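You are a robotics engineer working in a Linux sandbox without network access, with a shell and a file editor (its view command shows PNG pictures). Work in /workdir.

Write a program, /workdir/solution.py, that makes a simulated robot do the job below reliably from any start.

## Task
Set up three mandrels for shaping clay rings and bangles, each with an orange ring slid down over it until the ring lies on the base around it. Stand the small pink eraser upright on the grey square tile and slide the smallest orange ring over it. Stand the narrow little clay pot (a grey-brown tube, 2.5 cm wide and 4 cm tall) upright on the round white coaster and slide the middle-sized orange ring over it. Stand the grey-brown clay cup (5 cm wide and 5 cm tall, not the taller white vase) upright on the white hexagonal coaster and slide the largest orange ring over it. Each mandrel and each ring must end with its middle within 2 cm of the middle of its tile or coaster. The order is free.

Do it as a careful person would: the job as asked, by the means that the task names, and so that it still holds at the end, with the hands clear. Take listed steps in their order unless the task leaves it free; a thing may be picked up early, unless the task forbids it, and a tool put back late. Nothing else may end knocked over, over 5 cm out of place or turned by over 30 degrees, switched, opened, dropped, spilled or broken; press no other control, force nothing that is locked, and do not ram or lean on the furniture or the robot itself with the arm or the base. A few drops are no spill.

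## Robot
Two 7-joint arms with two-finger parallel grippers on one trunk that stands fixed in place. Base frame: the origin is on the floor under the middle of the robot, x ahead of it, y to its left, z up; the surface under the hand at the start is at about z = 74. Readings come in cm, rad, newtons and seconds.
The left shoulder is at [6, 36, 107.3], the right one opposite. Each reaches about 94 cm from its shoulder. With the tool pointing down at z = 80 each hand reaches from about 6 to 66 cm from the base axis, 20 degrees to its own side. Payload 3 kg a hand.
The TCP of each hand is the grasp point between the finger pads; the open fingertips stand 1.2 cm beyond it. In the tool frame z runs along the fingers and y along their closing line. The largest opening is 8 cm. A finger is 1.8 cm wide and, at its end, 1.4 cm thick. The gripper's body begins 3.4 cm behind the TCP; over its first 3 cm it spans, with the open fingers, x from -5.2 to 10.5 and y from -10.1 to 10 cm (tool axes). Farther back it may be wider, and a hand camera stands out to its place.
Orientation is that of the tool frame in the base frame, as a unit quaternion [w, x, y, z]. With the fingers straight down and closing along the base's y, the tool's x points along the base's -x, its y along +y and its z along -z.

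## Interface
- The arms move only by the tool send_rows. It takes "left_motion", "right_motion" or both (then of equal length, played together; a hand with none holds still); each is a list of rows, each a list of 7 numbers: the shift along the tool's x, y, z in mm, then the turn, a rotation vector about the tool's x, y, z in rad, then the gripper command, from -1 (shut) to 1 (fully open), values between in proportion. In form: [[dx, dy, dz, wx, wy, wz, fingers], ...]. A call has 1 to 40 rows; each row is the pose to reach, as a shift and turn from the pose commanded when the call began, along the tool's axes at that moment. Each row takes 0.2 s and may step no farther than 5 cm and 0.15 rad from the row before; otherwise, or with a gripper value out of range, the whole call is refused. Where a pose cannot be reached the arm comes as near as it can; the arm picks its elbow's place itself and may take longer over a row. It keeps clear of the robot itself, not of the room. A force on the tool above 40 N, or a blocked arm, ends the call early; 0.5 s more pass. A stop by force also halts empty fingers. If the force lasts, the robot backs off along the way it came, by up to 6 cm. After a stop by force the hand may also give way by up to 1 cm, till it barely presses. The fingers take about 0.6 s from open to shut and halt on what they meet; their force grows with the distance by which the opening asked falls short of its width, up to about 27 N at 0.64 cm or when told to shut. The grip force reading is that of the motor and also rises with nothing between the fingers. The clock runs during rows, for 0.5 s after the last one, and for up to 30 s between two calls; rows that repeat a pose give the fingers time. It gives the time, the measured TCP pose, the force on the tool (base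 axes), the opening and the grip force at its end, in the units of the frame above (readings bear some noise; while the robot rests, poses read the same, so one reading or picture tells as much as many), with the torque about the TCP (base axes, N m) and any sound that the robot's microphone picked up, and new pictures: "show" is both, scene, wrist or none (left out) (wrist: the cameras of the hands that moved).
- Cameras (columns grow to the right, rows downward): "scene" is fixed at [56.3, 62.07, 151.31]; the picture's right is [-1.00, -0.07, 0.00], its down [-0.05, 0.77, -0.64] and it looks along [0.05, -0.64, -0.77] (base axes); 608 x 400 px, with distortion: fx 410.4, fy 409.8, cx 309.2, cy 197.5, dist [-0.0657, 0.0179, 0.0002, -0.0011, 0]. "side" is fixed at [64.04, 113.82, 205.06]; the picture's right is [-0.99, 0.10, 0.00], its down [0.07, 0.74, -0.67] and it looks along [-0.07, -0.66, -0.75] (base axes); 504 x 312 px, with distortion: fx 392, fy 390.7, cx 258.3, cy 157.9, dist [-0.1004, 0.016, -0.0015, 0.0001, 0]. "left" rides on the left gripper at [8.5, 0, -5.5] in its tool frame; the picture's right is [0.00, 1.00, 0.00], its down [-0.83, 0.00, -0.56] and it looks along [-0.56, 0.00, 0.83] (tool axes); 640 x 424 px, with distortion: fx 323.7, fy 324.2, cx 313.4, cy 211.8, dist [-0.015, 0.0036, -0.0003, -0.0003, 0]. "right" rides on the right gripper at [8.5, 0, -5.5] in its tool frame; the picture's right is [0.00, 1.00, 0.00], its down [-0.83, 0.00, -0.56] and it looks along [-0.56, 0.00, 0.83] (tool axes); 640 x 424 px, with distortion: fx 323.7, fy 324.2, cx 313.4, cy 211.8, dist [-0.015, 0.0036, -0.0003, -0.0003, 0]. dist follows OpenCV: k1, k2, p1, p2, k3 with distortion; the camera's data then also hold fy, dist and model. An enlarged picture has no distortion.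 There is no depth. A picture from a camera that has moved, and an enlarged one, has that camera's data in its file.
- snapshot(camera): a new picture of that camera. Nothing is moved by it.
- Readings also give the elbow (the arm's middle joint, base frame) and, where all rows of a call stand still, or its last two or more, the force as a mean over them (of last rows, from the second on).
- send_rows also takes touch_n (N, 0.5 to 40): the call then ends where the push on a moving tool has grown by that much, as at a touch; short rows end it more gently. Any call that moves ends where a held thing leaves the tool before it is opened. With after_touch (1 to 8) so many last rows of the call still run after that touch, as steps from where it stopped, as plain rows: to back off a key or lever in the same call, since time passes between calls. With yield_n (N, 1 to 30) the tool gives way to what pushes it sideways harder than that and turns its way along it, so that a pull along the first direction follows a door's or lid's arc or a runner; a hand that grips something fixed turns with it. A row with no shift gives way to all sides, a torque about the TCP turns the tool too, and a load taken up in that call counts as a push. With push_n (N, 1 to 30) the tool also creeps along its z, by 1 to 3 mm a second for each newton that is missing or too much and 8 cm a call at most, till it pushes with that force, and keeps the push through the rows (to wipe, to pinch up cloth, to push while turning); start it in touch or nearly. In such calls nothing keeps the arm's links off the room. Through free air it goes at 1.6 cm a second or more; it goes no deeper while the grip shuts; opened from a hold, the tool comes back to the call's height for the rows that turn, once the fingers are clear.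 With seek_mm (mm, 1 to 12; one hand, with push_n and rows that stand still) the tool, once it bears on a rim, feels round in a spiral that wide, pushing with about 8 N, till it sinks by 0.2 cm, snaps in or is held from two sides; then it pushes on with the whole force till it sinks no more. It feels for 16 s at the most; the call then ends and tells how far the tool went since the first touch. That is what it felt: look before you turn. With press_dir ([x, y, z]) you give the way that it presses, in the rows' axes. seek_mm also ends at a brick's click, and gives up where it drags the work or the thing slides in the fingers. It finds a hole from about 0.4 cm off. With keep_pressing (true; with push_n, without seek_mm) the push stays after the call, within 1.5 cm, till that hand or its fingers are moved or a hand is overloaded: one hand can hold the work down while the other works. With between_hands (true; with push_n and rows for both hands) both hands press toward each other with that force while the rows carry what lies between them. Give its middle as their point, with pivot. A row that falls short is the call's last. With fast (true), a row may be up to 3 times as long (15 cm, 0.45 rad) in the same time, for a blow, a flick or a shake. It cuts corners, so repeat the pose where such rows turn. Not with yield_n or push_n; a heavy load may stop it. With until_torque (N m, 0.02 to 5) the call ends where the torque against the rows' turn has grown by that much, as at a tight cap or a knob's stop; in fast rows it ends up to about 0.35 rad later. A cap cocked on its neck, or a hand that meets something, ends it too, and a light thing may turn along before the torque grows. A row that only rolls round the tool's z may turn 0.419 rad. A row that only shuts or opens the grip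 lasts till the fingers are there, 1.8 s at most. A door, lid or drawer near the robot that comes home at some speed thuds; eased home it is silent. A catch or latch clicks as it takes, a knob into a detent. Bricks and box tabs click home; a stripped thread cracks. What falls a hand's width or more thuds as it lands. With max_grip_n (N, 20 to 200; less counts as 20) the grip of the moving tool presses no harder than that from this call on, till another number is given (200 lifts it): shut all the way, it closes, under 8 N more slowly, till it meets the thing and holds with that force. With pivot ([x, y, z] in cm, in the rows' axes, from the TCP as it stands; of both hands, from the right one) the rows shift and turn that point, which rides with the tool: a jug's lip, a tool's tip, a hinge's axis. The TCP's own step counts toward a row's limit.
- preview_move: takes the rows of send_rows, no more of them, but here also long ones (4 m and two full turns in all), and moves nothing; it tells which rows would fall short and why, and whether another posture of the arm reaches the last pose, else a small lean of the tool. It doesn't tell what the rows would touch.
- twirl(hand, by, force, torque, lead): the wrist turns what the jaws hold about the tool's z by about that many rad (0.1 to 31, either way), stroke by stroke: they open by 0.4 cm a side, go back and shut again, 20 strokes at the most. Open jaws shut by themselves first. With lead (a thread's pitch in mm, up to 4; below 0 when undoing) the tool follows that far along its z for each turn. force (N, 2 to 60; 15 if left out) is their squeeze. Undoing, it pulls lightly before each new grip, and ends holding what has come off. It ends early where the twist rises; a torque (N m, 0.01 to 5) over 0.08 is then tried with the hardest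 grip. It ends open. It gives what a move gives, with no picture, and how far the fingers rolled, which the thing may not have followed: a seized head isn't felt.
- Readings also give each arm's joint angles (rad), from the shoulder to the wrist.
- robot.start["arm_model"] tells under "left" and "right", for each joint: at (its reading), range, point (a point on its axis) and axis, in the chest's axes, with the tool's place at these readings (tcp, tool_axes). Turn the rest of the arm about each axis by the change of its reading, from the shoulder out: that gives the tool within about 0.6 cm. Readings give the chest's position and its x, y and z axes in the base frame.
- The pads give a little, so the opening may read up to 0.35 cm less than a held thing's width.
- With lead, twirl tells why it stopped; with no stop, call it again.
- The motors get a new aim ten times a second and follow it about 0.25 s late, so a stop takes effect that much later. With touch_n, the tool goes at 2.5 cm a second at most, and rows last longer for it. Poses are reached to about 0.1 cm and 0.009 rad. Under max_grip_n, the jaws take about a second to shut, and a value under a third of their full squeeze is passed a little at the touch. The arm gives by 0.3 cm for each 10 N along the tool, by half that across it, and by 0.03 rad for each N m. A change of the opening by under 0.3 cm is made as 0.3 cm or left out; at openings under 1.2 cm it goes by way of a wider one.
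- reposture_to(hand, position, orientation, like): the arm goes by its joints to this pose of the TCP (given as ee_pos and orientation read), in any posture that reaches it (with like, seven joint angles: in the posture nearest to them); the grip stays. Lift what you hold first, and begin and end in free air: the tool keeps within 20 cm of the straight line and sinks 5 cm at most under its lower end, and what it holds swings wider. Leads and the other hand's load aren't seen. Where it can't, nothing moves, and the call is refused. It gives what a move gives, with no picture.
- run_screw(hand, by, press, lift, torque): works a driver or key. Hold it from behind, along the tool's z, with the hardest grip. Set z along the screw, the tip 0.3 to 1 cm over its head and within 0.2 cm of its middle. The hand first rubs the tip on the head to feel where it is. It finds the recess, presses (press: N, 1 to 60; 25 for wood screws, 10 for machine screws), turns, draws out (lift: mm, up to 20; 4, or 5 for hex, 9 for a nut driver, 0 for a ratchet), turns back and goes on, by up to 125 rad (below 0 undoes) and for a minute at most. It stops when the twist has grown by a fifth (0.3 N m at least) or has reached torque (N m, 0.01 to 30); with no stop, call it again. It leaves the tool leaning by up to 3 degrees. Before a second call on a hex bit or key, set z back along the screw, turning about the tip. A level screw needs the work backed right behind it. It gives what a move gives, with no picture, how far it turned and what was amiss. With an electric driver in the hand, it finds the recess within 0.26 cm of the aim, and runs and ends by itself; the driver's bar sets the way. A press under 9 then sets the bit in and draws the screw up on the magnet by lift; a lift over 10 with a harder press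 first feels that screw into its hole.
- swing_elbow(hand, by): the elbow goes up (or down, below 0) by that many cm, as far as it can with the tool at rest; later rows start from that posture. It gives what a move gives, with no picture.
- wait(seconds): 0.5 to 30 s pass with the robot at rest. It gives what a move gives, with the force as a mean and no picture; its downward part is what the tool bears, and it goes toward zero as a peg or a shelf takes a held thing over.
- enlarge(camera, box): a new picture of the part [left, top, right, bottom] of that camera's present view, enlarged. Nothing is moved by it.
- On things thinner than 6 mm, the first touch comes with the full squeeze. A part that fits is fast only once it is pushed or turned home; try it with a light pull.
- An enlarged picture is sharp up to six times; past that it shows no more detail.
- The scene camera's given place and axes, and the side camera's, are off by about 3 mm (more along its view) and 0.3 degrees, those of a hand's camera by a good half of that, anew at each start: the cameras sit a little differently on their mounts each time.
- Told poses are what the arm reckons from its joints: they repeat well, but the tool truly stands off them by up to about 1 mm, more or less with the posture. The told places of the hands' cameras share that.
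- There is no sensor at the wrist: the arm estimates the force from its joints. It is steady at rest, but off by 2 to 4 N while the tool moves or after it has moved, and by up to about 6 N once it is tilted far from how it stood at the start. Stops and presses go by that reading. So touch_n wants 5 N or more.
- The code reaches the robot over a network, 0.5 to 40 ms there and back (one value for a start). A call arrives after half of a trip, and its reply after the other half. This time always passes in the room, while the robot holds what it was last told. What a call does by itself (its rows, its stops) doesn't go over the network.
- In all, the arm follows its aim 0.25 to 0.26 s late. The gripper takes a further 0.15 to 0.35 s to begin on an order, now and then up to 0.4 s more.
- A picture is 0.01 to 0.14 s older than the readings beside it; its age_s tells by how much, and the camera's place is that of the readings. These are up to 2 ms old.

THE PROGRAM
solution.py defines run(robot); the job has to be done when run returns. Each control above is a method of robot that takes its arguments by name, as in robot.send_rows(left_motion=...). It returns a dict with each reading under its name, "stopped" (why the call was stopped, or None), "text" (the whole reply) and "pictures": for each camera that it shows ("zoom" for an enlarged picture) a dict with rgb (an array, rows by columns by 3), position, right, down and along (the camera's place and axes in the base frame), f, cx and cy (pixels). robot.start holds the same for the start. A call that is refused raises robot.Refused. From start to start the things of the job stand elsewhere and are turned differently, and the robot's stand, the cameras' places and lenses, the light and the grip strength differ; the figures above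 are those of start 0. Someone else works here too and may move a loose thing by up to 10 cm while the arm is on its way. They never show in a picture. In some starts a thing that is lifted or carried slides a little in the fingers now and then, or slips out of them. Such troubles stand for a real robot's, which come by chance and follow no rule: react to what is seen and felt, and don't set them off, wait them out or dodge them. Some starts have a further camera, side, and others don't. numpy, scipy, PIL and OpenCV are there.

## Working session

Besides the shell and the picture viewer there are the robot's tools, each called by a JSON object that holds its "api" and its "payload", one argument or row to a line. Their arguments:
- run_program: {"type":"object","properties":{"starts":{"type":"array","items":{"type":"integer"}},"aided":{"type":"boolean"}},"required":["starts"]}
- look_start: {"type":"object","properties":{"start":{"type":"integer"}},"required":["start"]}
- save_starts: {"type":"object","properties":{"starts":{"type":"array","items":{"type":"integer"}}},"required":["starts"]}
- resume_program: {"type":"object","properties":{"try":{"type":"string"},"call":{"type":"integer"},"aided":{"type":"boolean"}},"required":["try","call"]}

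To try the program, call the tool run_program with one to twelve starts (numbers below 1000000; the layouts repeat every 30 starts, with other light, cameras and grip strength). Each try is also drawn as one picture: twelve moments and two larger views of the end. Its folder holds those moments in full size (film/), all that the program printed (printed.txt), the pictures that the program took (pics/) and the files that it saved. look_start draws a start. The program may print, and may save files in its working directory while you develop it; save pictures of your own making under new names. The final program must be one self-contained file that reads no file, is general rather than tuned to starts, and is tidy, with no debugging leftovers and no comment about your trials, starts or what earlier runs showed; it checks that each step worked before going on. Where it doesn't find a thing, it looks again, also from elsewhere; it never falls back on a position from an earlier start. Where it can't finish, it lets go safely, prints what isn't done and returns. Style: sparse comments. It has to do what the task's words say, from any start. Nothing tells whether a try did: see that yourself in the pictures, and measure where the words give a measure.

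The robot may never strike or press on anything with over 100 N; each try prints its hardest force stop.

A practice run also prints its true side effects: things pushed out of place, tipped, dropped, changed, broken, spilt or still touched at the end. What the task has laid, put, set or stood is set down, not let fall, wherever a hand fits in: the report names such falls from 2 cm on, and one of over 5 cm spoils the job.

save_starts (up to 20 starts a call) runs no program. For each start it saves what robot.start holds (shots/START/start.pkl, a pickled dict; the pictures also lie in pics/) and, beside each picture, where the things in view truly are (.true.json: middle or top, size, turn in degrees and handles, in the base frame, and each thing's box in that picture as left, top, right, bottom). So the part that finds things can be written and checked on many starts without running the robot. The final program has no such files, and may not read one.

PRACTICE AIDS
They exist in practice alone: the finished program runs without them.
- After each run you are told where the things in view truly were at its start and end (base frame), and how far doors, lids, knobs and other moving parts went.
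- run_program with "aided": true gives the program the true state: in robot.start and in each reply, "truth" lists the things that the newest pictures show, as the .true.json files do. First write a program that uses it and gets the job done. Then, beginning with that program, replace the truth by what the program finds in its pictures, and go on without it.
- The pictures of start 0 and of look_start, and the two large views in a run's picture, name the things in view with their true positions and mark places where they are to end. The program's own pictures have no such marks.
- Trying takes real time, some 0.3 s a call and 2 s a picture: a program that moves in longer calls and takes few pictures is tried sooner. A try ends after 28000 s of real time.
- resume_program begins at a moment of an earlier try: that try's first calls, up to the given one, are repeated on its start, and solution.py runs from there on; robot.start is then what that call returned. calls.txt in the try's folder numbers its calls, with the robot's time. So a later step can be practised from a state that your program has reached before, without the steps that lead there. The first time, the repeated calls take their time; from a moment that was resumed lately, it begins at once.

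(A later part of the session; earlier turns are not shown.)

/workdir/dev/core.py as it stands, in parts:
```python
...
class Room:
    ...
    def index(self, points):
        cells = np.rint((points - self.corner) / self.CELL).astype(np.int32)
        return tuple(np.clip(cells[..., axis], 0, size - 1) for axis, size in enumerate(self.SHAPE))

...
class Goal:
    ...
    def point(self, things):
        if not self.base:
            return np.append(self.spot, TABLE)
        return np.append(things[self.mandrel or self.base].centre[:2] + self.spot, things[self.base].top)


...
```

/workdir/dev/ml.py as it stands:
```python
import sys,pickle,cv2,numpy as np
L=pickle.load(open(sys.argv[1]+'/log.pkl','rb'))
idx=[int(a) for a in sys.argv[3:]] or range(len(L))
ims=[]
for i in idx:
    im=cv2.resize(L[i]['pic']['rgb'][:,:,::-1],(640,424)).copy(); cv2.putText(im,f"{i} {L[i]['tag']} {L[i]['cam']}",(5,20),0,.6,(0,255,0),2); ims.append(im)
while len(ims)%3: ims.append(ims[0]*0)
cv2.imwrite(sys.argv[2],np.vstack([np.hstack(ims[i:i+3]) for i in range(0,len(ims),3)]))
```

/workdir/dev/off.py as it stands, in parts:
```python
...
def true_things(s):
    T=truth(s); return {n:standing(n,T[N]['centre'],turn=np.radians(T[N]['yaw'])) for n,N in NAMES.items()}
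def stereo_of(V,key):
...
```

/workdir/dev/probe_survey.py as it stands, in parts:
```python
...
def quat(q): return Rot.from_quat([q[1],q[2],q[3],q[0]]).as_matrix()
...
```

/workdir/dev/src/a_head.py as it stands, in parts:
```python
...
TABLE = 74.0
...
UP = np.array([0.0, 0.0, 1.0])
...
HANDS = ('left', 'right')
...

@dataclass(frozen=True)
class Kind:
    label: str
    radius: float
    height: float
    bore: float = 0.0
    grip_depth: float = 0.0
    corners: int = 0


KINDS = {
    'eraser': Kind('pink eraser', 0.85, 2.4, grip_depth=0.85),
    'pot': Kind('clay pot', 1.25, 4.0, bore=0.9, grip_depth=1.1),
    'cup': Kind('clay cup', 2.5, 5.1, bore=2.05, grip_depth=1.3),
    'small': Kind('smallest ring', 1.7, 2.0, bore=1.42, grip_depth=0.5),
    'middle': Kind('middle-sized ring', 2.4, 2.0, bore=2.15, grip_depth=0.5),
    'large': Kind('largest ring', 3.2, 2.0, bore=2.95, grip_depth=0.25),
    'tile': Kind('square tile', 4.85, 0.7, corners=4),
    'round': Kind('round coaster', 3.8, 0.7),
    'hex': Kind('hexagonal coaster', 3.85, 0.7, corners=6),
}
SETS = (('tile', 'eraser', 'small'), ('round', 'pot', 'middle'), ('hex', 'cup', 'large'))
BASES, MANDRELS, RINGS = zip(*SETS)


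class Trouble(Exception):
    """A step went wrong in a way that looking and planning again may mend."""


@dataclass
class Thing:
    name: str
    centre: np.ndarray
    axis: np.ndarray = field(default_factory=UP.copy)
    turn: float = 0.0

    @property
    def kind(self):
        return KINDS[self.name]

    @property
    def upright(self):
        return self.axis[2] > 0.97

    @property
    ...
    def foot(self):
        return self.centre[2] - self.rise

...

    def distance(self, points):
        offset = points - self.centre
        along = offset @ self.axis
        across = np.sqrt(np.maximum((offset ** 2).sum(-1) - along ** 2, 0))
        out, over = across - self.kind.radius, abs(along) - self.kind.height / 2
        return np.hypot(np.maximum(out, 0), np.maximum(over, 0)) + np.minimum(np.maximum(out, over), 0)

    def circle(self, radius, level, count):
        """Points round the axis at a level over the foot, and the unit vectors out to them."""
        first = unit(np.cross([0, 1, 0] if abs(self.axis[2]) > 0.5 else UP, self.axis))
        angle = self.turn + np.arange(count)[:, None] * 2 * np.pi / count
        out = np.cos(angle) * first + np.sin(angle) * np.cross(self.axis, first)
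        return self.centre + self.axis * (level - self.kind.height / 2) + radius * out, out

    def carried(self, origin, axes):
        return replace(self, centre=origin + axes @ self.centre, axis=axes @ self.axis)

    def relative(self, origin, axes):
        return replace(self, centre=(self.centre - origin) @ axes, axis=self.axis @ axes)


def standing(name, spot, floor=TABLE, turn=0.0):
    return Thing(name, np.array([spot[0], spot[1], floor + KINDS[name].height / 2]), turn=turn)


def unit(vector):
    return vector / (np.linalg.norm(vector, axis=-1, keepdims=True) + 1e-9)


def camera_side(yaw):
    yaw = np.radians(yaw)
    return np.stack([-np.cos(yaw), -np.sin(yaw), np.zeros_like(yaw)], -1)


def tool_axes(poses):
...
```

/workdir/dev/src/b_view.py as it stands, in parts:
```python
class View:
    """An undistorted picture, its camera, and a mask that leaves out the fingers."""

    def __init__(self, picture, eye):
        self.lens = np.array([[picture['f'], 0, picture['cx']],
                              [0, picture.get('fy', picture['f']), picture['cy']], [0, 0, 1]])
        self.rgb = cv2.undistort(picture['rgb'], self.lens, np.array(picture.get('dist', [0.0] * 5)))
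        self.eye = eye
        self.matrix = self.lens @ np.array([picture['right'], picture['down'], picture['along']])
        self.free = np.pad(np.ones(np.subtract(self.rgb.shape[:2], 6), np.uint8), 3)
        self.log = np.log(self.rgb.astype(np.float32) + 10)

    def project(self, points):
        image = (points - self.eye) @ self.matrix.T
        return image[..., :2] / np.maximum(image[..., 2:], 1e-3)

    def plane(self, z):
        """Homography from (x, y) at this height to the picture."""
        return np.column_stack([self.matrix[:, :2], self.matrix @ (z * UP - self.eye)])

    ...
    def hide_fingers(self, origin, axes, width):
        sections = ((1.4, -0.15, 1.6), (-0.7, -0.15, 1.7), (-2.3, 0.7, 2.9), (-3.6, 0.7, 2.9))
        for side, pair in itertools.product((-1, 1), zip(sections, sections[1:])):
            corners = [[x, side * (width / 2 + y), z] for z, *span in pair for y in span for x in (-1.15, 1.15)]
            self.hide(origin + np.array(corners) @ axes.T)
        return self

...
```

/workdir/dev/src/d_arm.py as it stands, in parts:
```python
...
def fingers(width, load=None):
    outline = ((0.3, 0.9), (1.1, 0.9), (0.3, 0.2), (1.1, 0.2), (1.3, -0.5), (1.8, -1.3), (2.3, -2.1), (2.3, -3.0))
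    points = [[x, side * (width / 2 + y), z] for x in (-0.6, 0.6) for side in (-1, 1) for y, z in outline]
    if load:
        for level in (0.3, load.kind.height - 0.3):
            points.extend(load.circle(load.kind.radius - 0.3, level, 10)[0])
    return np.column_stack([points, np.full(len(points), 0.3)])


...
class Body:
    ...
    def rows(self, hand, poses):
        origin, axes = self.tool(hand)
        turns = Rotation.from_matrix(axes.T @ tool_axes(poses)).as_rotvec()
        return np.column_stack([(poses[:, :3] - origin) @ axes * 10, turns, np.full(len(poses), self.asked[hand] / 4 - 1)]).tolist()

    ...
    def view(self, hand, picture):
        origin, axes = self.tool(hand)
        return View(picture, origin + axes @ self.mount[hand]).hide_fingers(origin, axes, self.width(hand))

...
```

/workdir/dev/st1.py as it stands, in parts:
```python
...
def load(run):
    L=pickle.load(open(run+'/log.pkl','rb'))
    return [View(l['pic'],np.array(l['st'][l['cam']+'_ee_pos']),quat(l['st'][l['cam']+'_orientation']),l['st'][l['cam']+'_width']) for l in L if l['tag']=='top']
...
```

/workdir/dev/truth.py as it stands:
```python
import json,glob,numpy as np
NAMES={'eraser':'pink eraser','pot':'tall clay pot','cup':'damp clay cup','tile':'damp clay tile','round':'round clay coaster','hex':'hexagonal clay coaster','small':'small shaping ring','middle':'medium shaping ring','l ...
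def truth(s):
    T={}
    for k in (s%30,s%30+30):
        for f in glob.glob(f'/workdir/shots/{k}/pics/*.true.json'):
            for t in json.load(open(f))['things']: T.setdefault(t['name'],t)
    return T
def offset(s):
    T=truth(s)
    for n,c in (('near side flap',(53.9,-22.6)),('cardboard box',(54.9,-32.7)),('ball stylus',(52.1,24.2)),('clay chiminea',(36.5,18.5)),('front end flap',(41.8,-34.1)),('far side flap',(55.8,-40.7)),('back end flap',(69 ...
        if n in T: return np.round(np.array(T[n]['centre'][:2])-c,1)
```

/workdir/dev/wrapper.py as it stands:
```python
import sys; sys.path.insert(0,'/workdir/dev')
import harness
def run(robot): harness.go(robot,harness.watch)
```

{"api": "run_program", "payload": {
  "starts": [8,68],
  "aided": true
}}

```text
start 8: the program ran to its end; ended at 76 s after 131 calls; force stops 0; side effects: none; picture: runs/013_start8/film.png
truly, at the start (base frame, cm): pink eraser middle [53.8, -9.3, 75.2], turned 77.0 degrees; damp clay tile middle [61.2, -2.4, 74.3], turned 4.0 degrees; small shaping ring middle [64.6, 17.9, 75.0], turned -116.0 degrees; tall clay pot middle [38.9, 20.4, 76.1], turned 71.0 degrees; round clay coaster middle [53.0, 10.5, 74.3], turned -90.0 degrees; medium shaping ring middle [66.0, 28.0, 75.0], turned -90.0 degrees; damp clay cup middle [31.0, -1.0, 76.6], turned -90.0 degrees; hexagonal clay coaster middle [63.0, 10.0, 74.3], turned -90.0 degrees; large shaping ring middle [64.0, 37.0, 75.0], turned -90.0 degrees; back end flap middle [69.2, -21.0, 88.3], turned to 48.0 degrees (shut -90.0, open 48.0); near side flap middle [53.9, -12.6, 87.1], turned to 78.0 degrees (shut -90.0, open 78.0); far side flap middle [55.8, -30.7, 89.4], turned to 26.0 degrees (shut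 -90.0, open 26.0); packing paper middle [63.7, -24.2, 81.2], its own corners [[63.0, -18.4, 74.4], [61.1, -27.9, 74.4], [61.1, -28.0, 85.9], [63.5, -18.2, 86.8]], 11% lying open; cardboard box middle [54.9, -22.7, 80.2], turned -84.0 degrees; clay pack middle [56.1, -22.5, 77.4], turned -83.0 degrees; ball stylus middle [52.1, 34.2, 74.5], turned -61.0 degrees
truly, at the end (base frame, cm): pink eraser middle [53.8, -9.3, 75.2], turned 77.0 degrees; damp clay tile middle [61.2, -2.4, 74.3], turned 4.0 degrees; small shaping ring middle [64.6, 17.9, 75.0], turned -116.0 degrees; tall clay pot middle [38.9, 20.4, 76.1], turned 71.0 degrees; round clay coaster middle [53.0, 10.5, 74.3], turned -90.0 degrees; medium shaping ring middle [66.0, 28.0, 75.0], turned -90.0 degrees; damp clay cup middle [31.0, -1.0, 76.6], turned -90.0 degrees; hexagonal clay coaster middle [63.0, 10.0, 74.3], turned -90.0 degrees; large shaping ring middle [64.0, 37.0, 75.0], turned -90.0 degrees; steel pottery rib middle [42.5, 6.1, 74.1], turned -90.0 degrees; clay coil middle [40.8, 9.1, 74.5], turned -132.0 degrees; green clay shaper middle [36.1, -5.8, 74.5], turned -4.0 degrees; toothpick middle [41.5, 14.3, 74.2], turned -168.0 degrees; near side flap middle [53.9, -12.6, 87.1], turned to 78.7 degrees (shut -90.0, open 78.0); yellow slip cup middle [38.5, -12.1, 75.6], turned -90.0 degrees; miniature clay altar middle [33.3, 7.6, 76.1], turned -90.0 degrees
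truly, parts that move: back end flap turns from -90 (shut) to 48 (open) degrees: 48 at the start, 48 to 48 on the way, 48 at the end; near side flap turns from -90 (shut) to 78 (open) degrees: 78 at the start, 78 to 79.2 on the way, 78.7 at the end; far side flap turns from -90 (shut) to 26 (open) degrees: 26 at the start, 26 to 26 on the way, 26 at the end

start 68: the program ran to its end; ended at 63 s after 95 calls; force stops 1, the hardest at 40 N; side effects: none; picture: runs/013_start68/film.png
truly, at the start (base frame, cm): pink eraser middle [53.8, -9.3, 75.2], turned 77.0 degrees; damp clay tile middle [61.2, -2.4, 74.3], turned 4.0 degrees; small shaping ring middle [64.6, 17.9, 75.0], turned -116.0 degrees; tall clay pot middle [38.9, 20.4, 76.1], turned 71.0 degrees; round clay coaster middle [53.0, 10.5, 74.3], turned -90.0 degrees; medium shaping ring middle [66.0, 28.0, 75.0], turned -90.0 degrees; damp clay cup middle [31.0, -1.0, 76.6], turned -90.0 degrees; hexagonal clay coaster middle [63.0, 10.0, 74.3], turned -90.0 degrees; large shaping ring middle [64.0, 37.0, 75.0], turned -90.0 degrees; near side flap middle [53.9, -12.6, 87.1], turned to 78.0 degrees (shut -90.0, open 78.0); front end flap middle [41.8, -24.1, 89.2], turned to 22.0 degrees (shut -90.0, open 22.0); clay crumb middle [51.6, 0.3, 74.3], turned -50.0 degrees; clay crumb middle [51.7, 1.2, 74.2], turned -90.0 degrees; far side flap middle [55.8, -30.7, 89.4], turned to 26.0 degrees (shut -90.0, open 26.0); yellow slip cup middle [38.5, -12.1, 75.6], turned -90.0 degrees; back end flap middle [69.2, -21.1, 88.3], turned to 48.0 degrees (shut -90.0, open 48.0)
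truly, at the end (base frame, cm): damp clay tile middle [61.2, -2.4, 74.3], turned 4.0 degrees; small shaping ring middle [64.6, 17.9, 75.0], turned -116.0 degrees; tall clay pot middle [38.9, 20.4, 76.1], turned 71.0 degrees; round clay coaster middle [53.0, 10.5, 74.3], turned -90.0 degrees; medium shaping ring middle [66.0, 28.0, 75.0], turned -90.0 degrees; damp clay cup middle [31.0, -1.0, 76.6], turned -90.0 degrees; hexagonal clay coaster middle [63.0, 10.0, 74.3], turned -90.0 degrees; large shaping ring middle [64.0, 37.0, 75.0], turned -90.0 degrees; yellow slip cup middle [38.5, -12.1, 75.6], turned -90.0 degrees; near side flap middle [53.9, -12.6, 87.2], turned to 76.7 degrees (shut -90.0, open 78.0); steel pottery rib middle [42.5, 6.1, 74.1], turned -90.0 degrees; green clay shaper middle [36.1, -5.9, 74.5], turned -4.0 degrees; cardboard box middle [54.9, -22.7, 80.2], turned -84.0 degrees; clay coil middle [40.8, 9.0, 74.5], turned -132.0 degrees; round sponge middle [32.1, -9.7, 76.6]; miniature clay altar middle [33.3, 7.6, 76.1], turned -90.0 degrees
truly, parts that move: near side flap turns from -90 (shut) to 78 (open) degrees: 78 at the start, 76.7 to 78 on the way, 76.7 at the end; front end flap turns from -90 (shut) to 22 (open) degrees: 22 at the start, 22 to 22 on the way, 22 at the end; far side flap turns from -90 (shut) to 26 (open) degrees: 26 at the start, 26 to 26 on the way, 26 at the end; back end flap turns from -90 (shut) to 48 (open) degrees: 48 at the start, 48 to 48 on the way, 48 at the end
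```

```bash
cd /workdir && cat runs/013_start*/log.txt | uniq -c
```

```text
      1 unseen
      1 68 z -4 contact at [-5.52 -0.04 -5.03] 78.0 77.5 [54.1, -16.1, 86.4] [0.8 5.  1.4]
      1 68 z -6 contact at [-5.99 -0.01 -6.92] 77.7 77.4 [54.1, -16.1, 86.4] [-1.6  0.3  0. ]
      1 68 z -8.5 contact at [-6.02 -0.04 -9.37] 77.4 77.2 [54.1, -16.1, 86.4] [-0.7  1.6 -1.4]
      1 68 z -9.3 contact at [ -4.14  -0.09 -11.19] 77.1 76.7 [54.1, -16.1, 86.4] [-1.4  5.4  2.3]
      1 68 z -10.2 contact at [ -7.04  -0.15 -10.33] 76.7 76.7 [54.1, -16.1, 86.4] [-5.9 10.7 12. ]
      1 unseen
      1 8 z -4 none [-2.76  0.05 -3.98]
      1 8 z -6 contact at [-5.27 -0.02 -6.06] 78.0 78.9 [54.1, -16.1, 86.4] [-1.3  6.5 -0.8]
      1 8 z -8.5 contact at [-5.38 -0.05 -8.46] 78.9 79.2 [54.1, -16.1, 86.4] [-1.  -2.1  0.3]
      1 8 z -9.3 contact at [-5.24  0.05 -9.29] 79.2 79.0 [54.1, -16.1, 86.4] [ 1.   3.2 -1.5]
      1 8 z -10.2 contact at [-3.070e+00 -1.000e-02 -1.024e+01] 78.9 78.8 [54.1, -16.1, 86.4] [ 1.   1.9 -1.7]
```

```bash
cd /workdir && cp dev/wrapper.py solution.py && sed -i 's/harness.watch/harness.aided/' solution.py dev/wrapper.py && python3 dev/ml.py runs/010_start71 dev/m1.png 4 5 10 11 16 17 && python3 dev/ml.py runs/010_start71 dev/m2.png 20 21 22 23 24 25 27 28 29 30 31 32 && python3 -c "
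import cv2
im=cv2.imread('dev/m2.png'); cv2.imwrite('dev/m2.png',cv2.resize(im,None,fx=.8,fy=.8,interpolation=cv2.INTER_AREA))"
```

```text
(no output)
```

View /workdir/dev/m1.png

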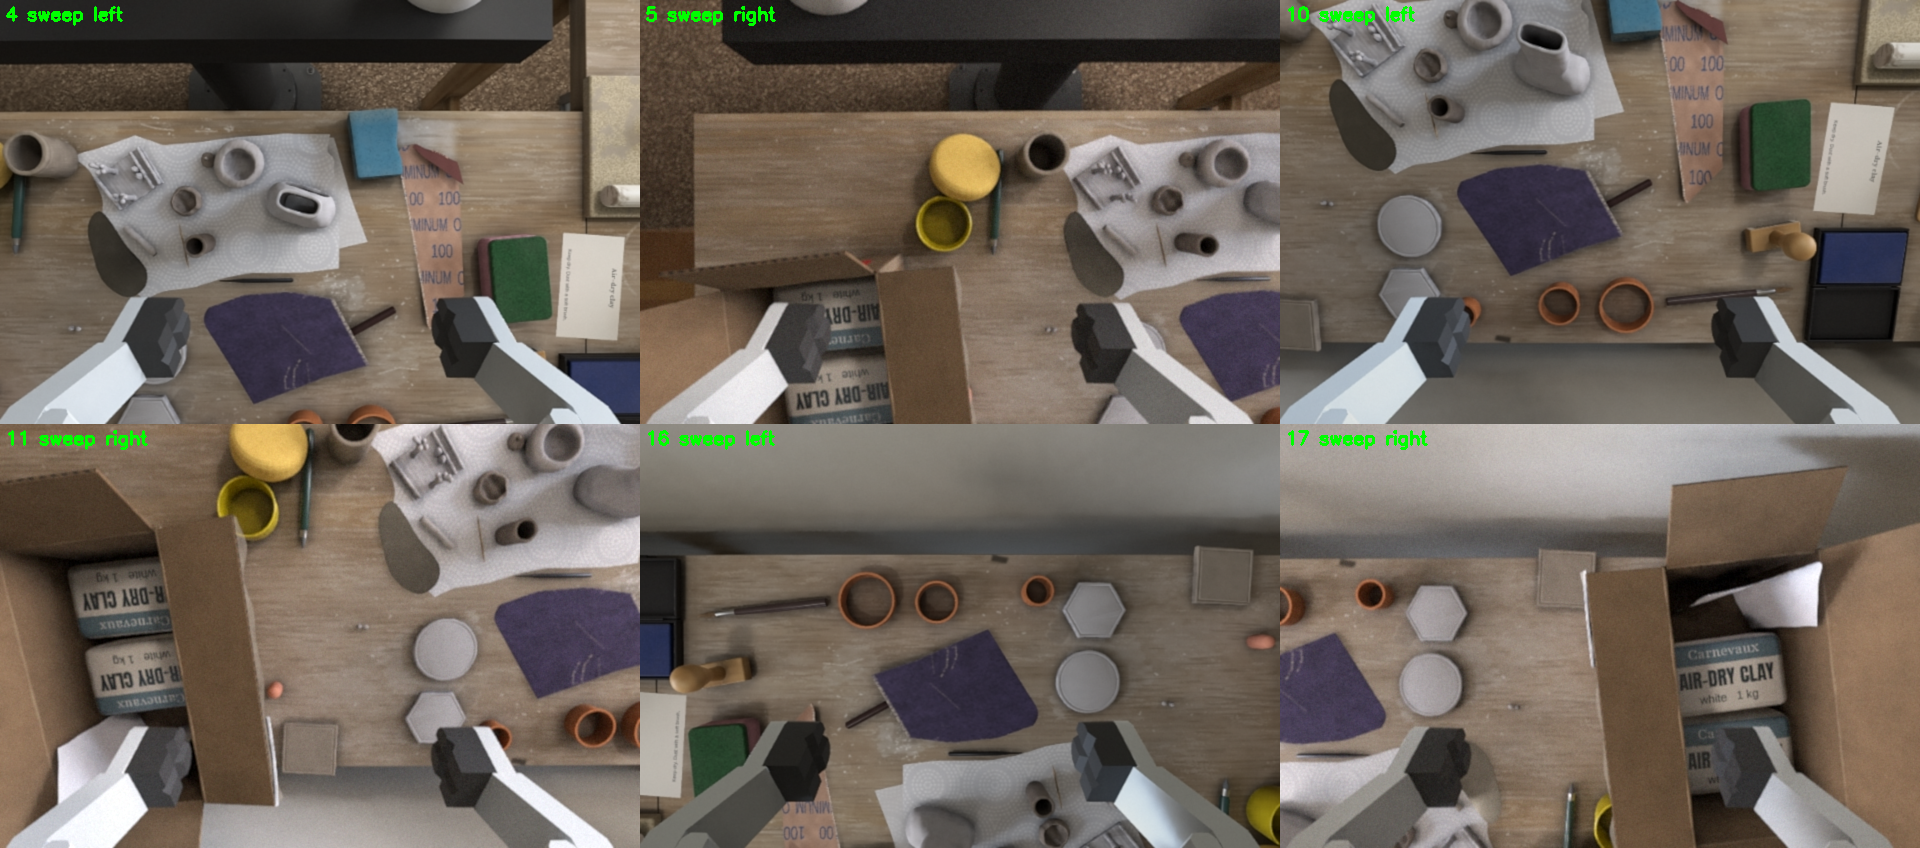

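View /workdir/dev/m2.png

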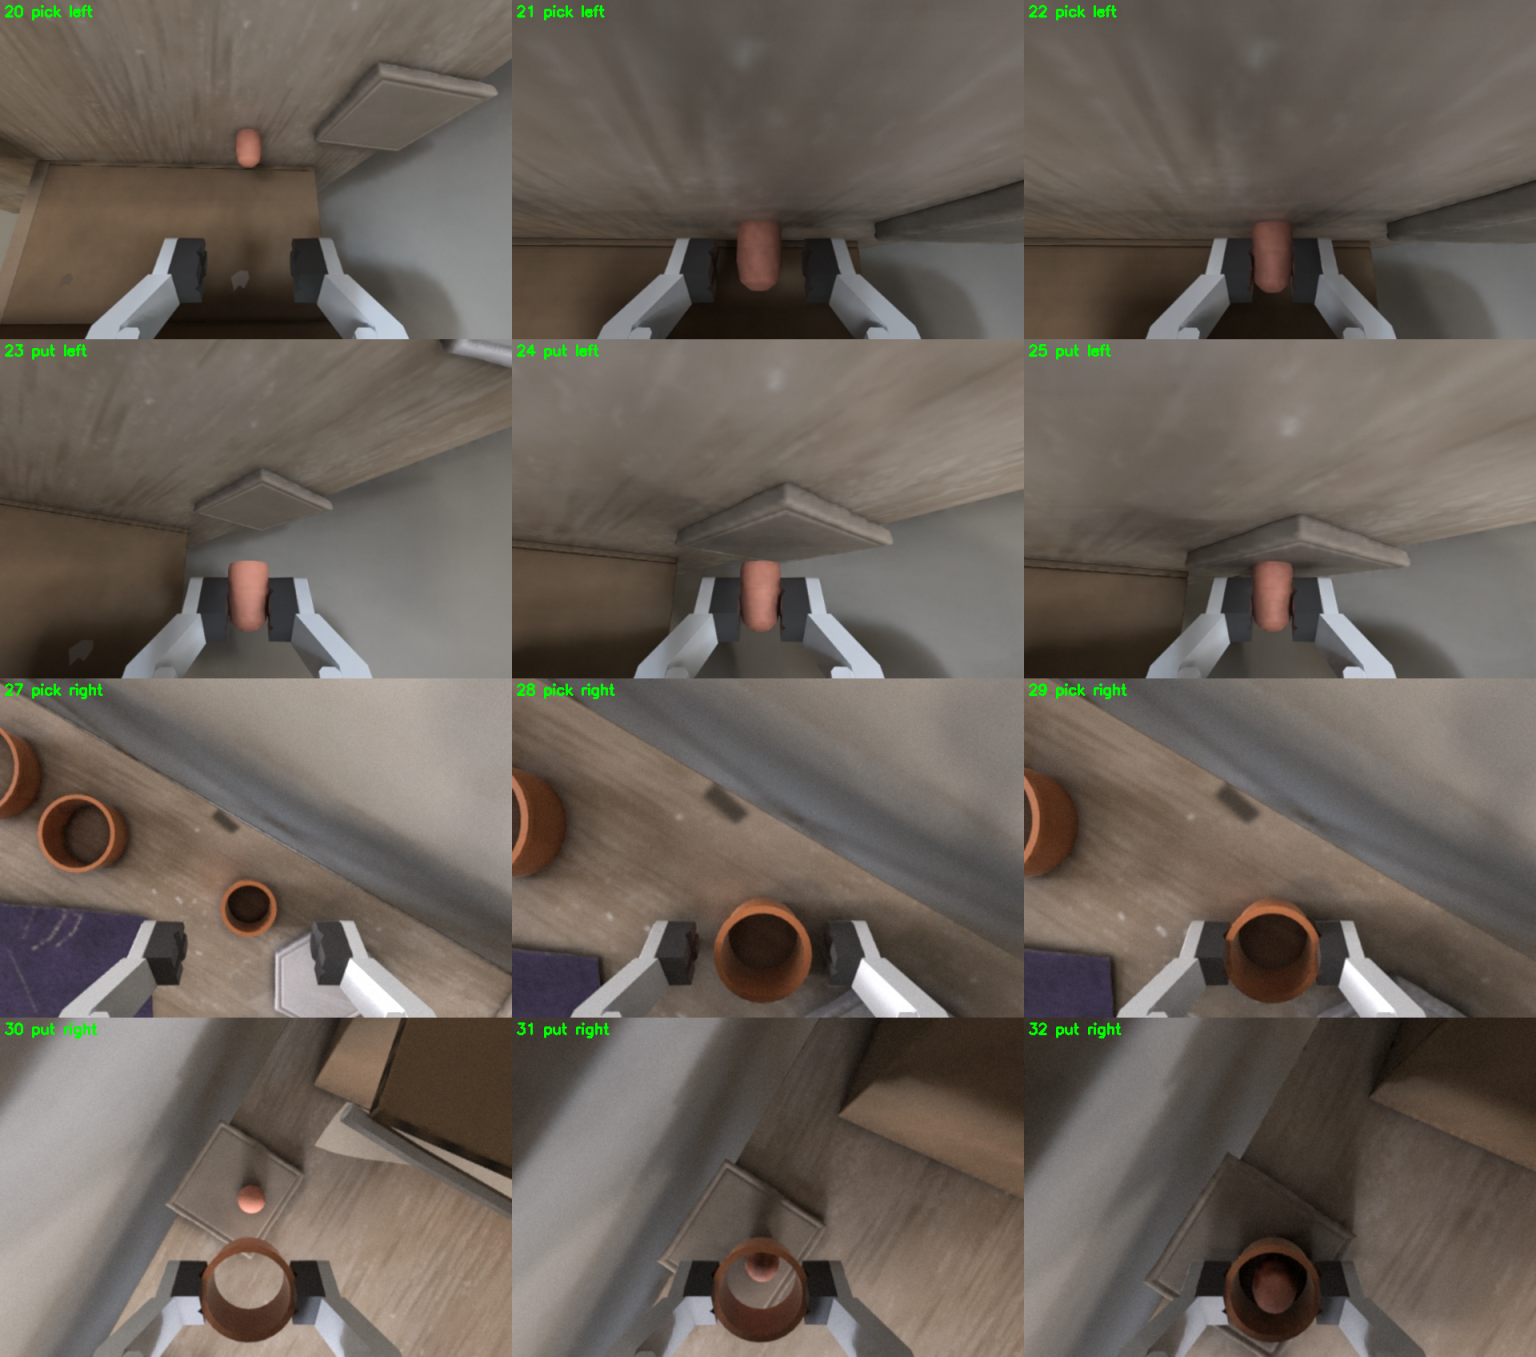

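```bash
cd /workdir && python3 - <<'E'
f='dev/src/a_head.py'; s=open(f).read()
i=s.index('@dataclass(frozen=True)'); j=s.index('SETS =')
s=s[:i]+'''@dataclass(frozen=True)
class Kind:
    """Profile: (radius, level) up the outside. Tint: log of red and of blue over green, less the bench's."""
    label: str
    profile: tuple
    tint: tuple
    bore: float = 0.0
    grip_depth: float = 0.0
    corners: int = 0

    @property
    def radius(self):
        return max(self.profile)[0]

    @property
    def height(self):
        return self.profile[-1][1]

    @property
    def red(self):
        return self.tint[0] > 0.15


ORANGE, CLAY, WHITE = (0.4, -0.2), (-0.03, 0.08), (-0.12, 0.2)
KINDS = {
    'eraser': Kind('pink eraser', ((0.72, 0), (0.85, 0.8), (0.85, 1.7), (0.68, 2.15), (0.3, 2.4)), (0.3, 0), 0, 0.85),
    'pot': Kind('clay pot', ((1.08, 0), (1.25, 3.3), (1.2, 4.0)), CLAY, 0.9, 1.1),
    'cup': Kind('clay cup', ((2.3, 0), (2.5, 4.8), (2.45, 5.1)), CLAY, 2.05, 1.3),
    'small': Kind('smallest ring', ((1.7, 0), (1.7, 2)), ORANGE, 1.42, 0.5),
    'middle': Kind('middle-sized ring', ((2.4, 0), (2.4, 2)), ORANGE, 2.15, 0.5),
    'large': Kind('largest ring', ((3.2, 0), (3.2, 2)), ORANGE, 2.95, 0.25),
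    'tile': Kind('square tile', ((4.85, 0), (4.85, 0.7)), CLAY, corners=4),
    'round': Kind('round coaster', ((3.8, 0), (3.8, 0.7)), WHITE),
    'hex': Kind('hexagonal coaster', ((3.85, 0), (3.85, 0.7)), WHITE, corners=6),
}
'''+s[j:]
s=s.replace('''    axis: np.ndarray = field(default_factory=UP.copy)
    turn: float = 0.0

''','''    axes: np.ndarray = field(default_factory=lambda: np.eye(3))

    @property
    def axis(self):
        return self.axes[:, 2]

''')
i=s.index('    def distance(self, points):'); j=s.index('def unit(')
s=s[:i]+'''    def distance(self, points):
        local = (points - self.centre) @ self.axes
        across, over = np.hypot(local[..., 0], local[..., 1]), abs(local[..., 2]) - self.kind.height / 2
        out = across - self.kind.radius
        if self.name in RINGS:
            out = np.maximum(out, self.kind.bore - across)
        return np.hypot(np.maximum(out, 0), np.maximum(over, 0)) + np.minimum(np.maximum(out, over), 0)

    def circle(self, radius, level, count=32):
        """The corners of a loop round the axis, at a level over the foot."""
        angle = np.linspace(0, 2 * np.pi, self.kind.corners or count, endpoint=False)
        local = np.column_stack([radius * np.cos(angle), radius * np.sin(angle), 0 * angle + level - self.kind.height / 2])
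        return self.centre + local @ self.axes.T

    def carried(self, origin, axes):
        return Thing(self.name, origin + axes @ self.centre, axes @ self.axes)

    def relative(self, origin, axes):
        return Thing(self.name, (self.centre - origin) @ axes, axes.T @ self.axes)


def turning(vector):
    return Rotation.from_rotvec(vector).as_matrix()


def standing(name, spot, floor=TABLE, turn=0.0):
    return Thing(name, np.array([spot[0], spot[1], floor + KINDS[name].height / 2]), turning(turn * UP))


def lying(name, spot, floor=TABLE, turn=0.0):
    return Thing(name, np.array([spot[0], spot[1], floor + KINDS[name].radius]), turning(turn * UP) @ turning([0, np.pi / 2, 0]))


'''+s[j:]
open(f,'w').write(s)
f='dev/src/d_arm.py'; s=open(f).read()
s=s.replace("level, 10)[0])","level, 10))"); open(f,'w').write(s)
f='dev/src/b_view.py'; s=open(f).read()
s=s.replace('''        self.log = np.log(self.rgb.astype(np.float32) + 10)
''','''        self.log = np.log(self.rgb.astype(np.float32) + 10)
        self.wood, self.cue_maps = np.zeros(2), {}
''')
s=s.replace('''    def plane(self, z):''','''    def sample(self, image, points):
        return cv2.remap(image, np.atleast_2d(self.project(points).T).T.reshape(-1, points.shape[-2], 2).astype(np.float32), None, cv2.INTER_LINEAR)

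    def cues(self, point, blur):
        """Edge cues at a scale of about so many cm at this point."""
        pixels = blur * self.lens[0, 0] / ((point - self.eye) @ self.matrix[2])
        sigma = 2 ** np.clip(np.rint(np.log2(pixels)), 0, 3)
        if sigma not in self.cue_maps:
            self.cue_maps[sigma] = edge_cues(self.log, self.free, sigma)
        return self.cue_maps[sigma]

    def plane(self, z):''')
s=s.replace('''class View:''','''def edge_cues(log, free, sigma):
    """Three complex maps: the doubled angle of any edge, and the ways in which redness and brightness grow."""
    log = cv2.GaussianBlur(log, (0, 0), sigma)
    slope = (cv2.Sobel(log, -1, 1, 0) + 1j * cv2.Sobel(log, -1, 0, 1)) * np.float32(np.hypot(sigma, 1) / 8)
    light, red, blue = slope.mean(-1), slope[..., 0] - slope[..., 1], slope[..., 2] - slope[..., 1]
    strength = np.sqrt(abs(light) ** 2 + abs(red) ** 2 + abs(blue) ** 2) + 1e-6
    cues = [(light ** 2 + red ** 2 + blue ** 2) / (strength * (strength + 0.06)), red / (abs(red) + 0.04), light / (abs(light) + 0.12)]
    return (np.array(cues) * free).astype(np.complex64)[..., None].view(np.float32)


class View:''')
s=s.replace("cv2.remap(image, np.atleast_2d(self.project(points).T).T.reshape(-1, points.shape[-2], 2).astype(np.float32), None, cv2.INTER_LINEAR)","cv2.remap(image, self.project(points).astype(np.float32), None, cv2.INTER_LINEAR)")
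open(f,'w').write(s)
E
cat > dev/src/bb_find.py <<'E'
ANY, RED, DARK = range(3)


def edge_points(loop, flat, cue, count):
    """Evenly spread points on a loop, and the weights that match a cue which holds inside it."""
    loop, flat = np.vstack([loop, loop[:1]]), np.append(flat, flat[:1], 0) @ [1, 1j]
    steps = np.diff(flat)
    along = np.append(0, abs(steps).cumsum())
    marks = (np.arange(count) + 0.5) * along[-1] / count
    outward = -1j * np.sign((flat[:-1].conj() * steps).imag.sum()) * np.exp(1j * np.angle(steps[np.searchsorted(along, marks) - 1]))
    weights = (outward ** 2, -outward, outward)[cue]
    return np.column_stack([np.interp(marks, along, values) for values in loop.T]), np.column_stack([weights.real, weights.imag])


def rims(thing):
    kind = thing.kind
    if kind.bore:
        return [(thing.circle(*kind.profile[-1]), ANY), (thing.circle(kind.bore, kind.height), ANY if kind.red else DARK)]
    return [] if kind.red else [(thing.circle(*kind.profile[-1]), ANY)]


class Outline:
    """The edges that a thing should show in a view, less what is out of the picture or hidden."""

    def __init__(self, thing, view, others):
        self.thing, self.view = thing, view
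        corners = np.vstack([thing.circle(*step) for step in thing.kind.profile])
        hull = cv2.convexHull(view.project(corners).astype(np.float32), returnPoints=False)[:, 0]
        loops = [(corners[hull], RED if thing.kind.red else ANY, 48)]
        if unit(view.eye - thing.centre - thing.axis * thing.kind.height / 2) @ thing.axis > 0.15:
            loops += [(*rim, 24) for rim in rims(thing)]
        self.parts, self.count = [], 0
        for loop, cue, count in loops:
            points, weights = edge_points(loop, view.project(loop), cue, count)
            shown = view.sample(view.free, points[None])[0] > 0
            rays = points[:, None] + unit(view.eye - points)[:, None] * np.geomspace(0.3, 16, 70)[:, None]
            for other in others:
                shown &= other.distance(rays).min(1) > 0.1
            if shown.any():
                self.parts.append((points[shown] - thing.centre, weights[shown], cue))
                self.count += shown.sum()
        self.share = self.count / sum(count for *_, count in loops)

    def match(self, centres, turns, blur):
        """Summed edge evidence for the thing moved to each centre and turned by each matrix."""
        cues = self.view.cues(self.thing.centre, blur)
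        return sum((self.view.sample(cues[cue], centres[:, None] + points @ np.swapaxes(turns, 1, 2)) * weights).sum((1, 2))
                   for points, weights, cue in self.parts)

    def tint(self):
        points, kind = self.parts[0][0], self.thing.kind
        inward = 1 - 0.15 / kind.radius if kind.bore else 0.6
        log = self.view.sample(self.view.log, self.thing.centre + inward * points[None])[0]
        return np.median(log[:, ::2] - log[:, 1:2], 0) - self.view.wood


def outlines(thing, views, others):
    ahead = [view for view in views if unit(thing.centre - view.eye) @ view.matrix[2] > 0.6]
    near = [other for other in others if other.distance(thing.centre) < 16]
    return [outline for outline in (Outline(thing, view, near) for view in ahead) if outline.share > 0.25]


def fit(guess, views, others, spread, hinge=UP, stiffness=(0, 0, 0.3, 0)):
    """Moves and turns a thing to where its outlines match best, from a coarse scale to a fine one."""
    random, thing = np.random.default_rng(0), guess
    move, cover = np.zeros(4), np.diag(np.square(spread))
    for blur in (0.16, 0.08, 0.04):
        seen = outlines(thing, views, others)
        if not seen:
            break
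        turned = move[3]
        for _ in range(3):
            trials = random.multivariate_normal(move, cover, 300)
            centres, turns = guess.centre + trials[:, :3], turning((trials[:, 3:] - turned) * hinge)
            match = sum(outline.match(centres, turns, blur) for outline in seen) / sum(outline.count for outline in seen)
            best = trials[np.argsort(match - trials ** 2 @ stiffness)[-20:]]
            move, cover = best.mean(0), 2 * np.cov(best.T)
        cover += np.diag(np.square(np.minimum(spread, [blur / 2] * 3 + [blur / 4])))
        thing = Thing(guess.name, guess.centre + move[:3], turning(move[3] * hinge) @ guess.axes)
    return thing


def evidence(thing, views, others):
    """How well the edges match in the better half of the views, and the colour there."""
    seen = outlines(thing, views, others)
    if not seen:
        return 0.0, np.zeros(2)
    match = np.array([outline.match(thing.centre[None], np.eye(3)[None], 0.04)[0] / outline.count for outline in seen])
    better = np.nonzero(match >= np.median(match))[0]
    return match[better].mean(), np.median([seen[index].tint() for index in better], 0)


E
cat >> dev/off.py <<'E'
import glob
def truth_things(l):
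    out={}
    for n,t in l['truth'].items():
        th=Thing(n,np.array(t['centre'],float),turning(np.radians(t['yaw']+{'tile':45,'hex':HEX0}.get(n,0))*UP))
        if not t.get('held') and t['tilt']<3:
            th.centre[2]=(74 if th.foot<74.4 else 74.7)+th.kind.height/2
        out[n]=th
    return out
HEX0=0
_logs={}
def log_of(run):
    L=pickle.load(open(run+'/log.pkl','rb'))
    for l in L:
        st=l['st']; h=l['cam']
        if h in HANDS:
            o,a=np.array(st[h+'_ee_pos']),quat(st[h+'_orientation']); l['tool']=(o,a)
            m=[k for k in L if k['cam']==h][0]; mo,ma=np.array(m['st'][h+'_ee_pos']),quat(m['st'][h+'_orientation'])
            l['view']=View(l['pic'],o+a@((m['pic']['position']-mo)@ma)).hide_fingers(o,a,st[h+'_width'])
    return [l for l in L if 'view' in l]
def draw(thing,view,others=(),size=200,col=(0,255,0)):
    o=Outline(thing,view,others); c=view.project(thing.centre); r=max(np.ptp(view.project(np.vstack([thing.circle(*s) for s in thing.kind.profile])),axis=0).max()*.7,14); k=size/2/r
    im=cv2.warpAffine(view.rgb[...,::-1],np.array([[k,0,size/2-k*c[0]],[0,k,size/2-k*c[1]]]),(size,size),flags=cv2.INTER_CUBIC)
    im=np.clip(im*(120/max(im.mean(),1)),0,255).astype(np.uint8)
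    for p,w,cue in o.parts:
        for q in (view.project(p+thing.centre)-c)*k+size/2: cv2.circle(im,(int(q[0]),int(q[1])),1,col,-1)
    return im
def sheet(ims,f,n=9):
    ims=list(ims)
    while len(ims)%n: ims.append(ims[0]*0)
    cv2.imwrite(f,np.vstack([np.hstack(ims[i:i+n]) for i in range(0,len(ims),n)]))
E
sed -i "s/standing(n,T\[N\]\['centre'\],turn=np.radians(T\[N\]\['yaw'\]))/standing(n,T[N]['centre'],turn=np.radians(T[N]['yaw']+45*(n=='tile')))/" dev/off.py
cat > dev/t_fit.py <<'E'
from off import *
ims=[]
for run in sys.argv[1:]:
    L=log_of(run); rows={}
    for l in L[20:]:
        T=truth_things(l)
        for n,t in T.items():
            if n in l['fresh'] and np.linalg.norm(t.centre[:2]-l['tool'][0][:2])<3 and len(rows.setdefault(n,[]))<9:
                oth=[v for k,v in T.items() if k!=n]
                if not outlines(t,[l['view']],oth): continue
                g=fit(t,[l['view']],oth,[.2,.2,.1,.05*(t.kind.corners>0)])
                im=draw(g,l['view'],oth,size=260); e=evidence(g,[l['view']],oth)
                cv2.putText(im,f'{n} {e[0]:.2f} {g.centre-t.centre}',(2,12),0,.42,(0,255,255),1); rows[n].append(im)
    for n in KINDS: ims+=[rows[n][i] for i in ((0,1) if n in BASES else (0,1,3,-1))]
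sheet(ims,'dev/m1.png',8)
E
cd /workdir && python3 dev/t_fit.py runs/009_start4
```

```text
(no output)
```

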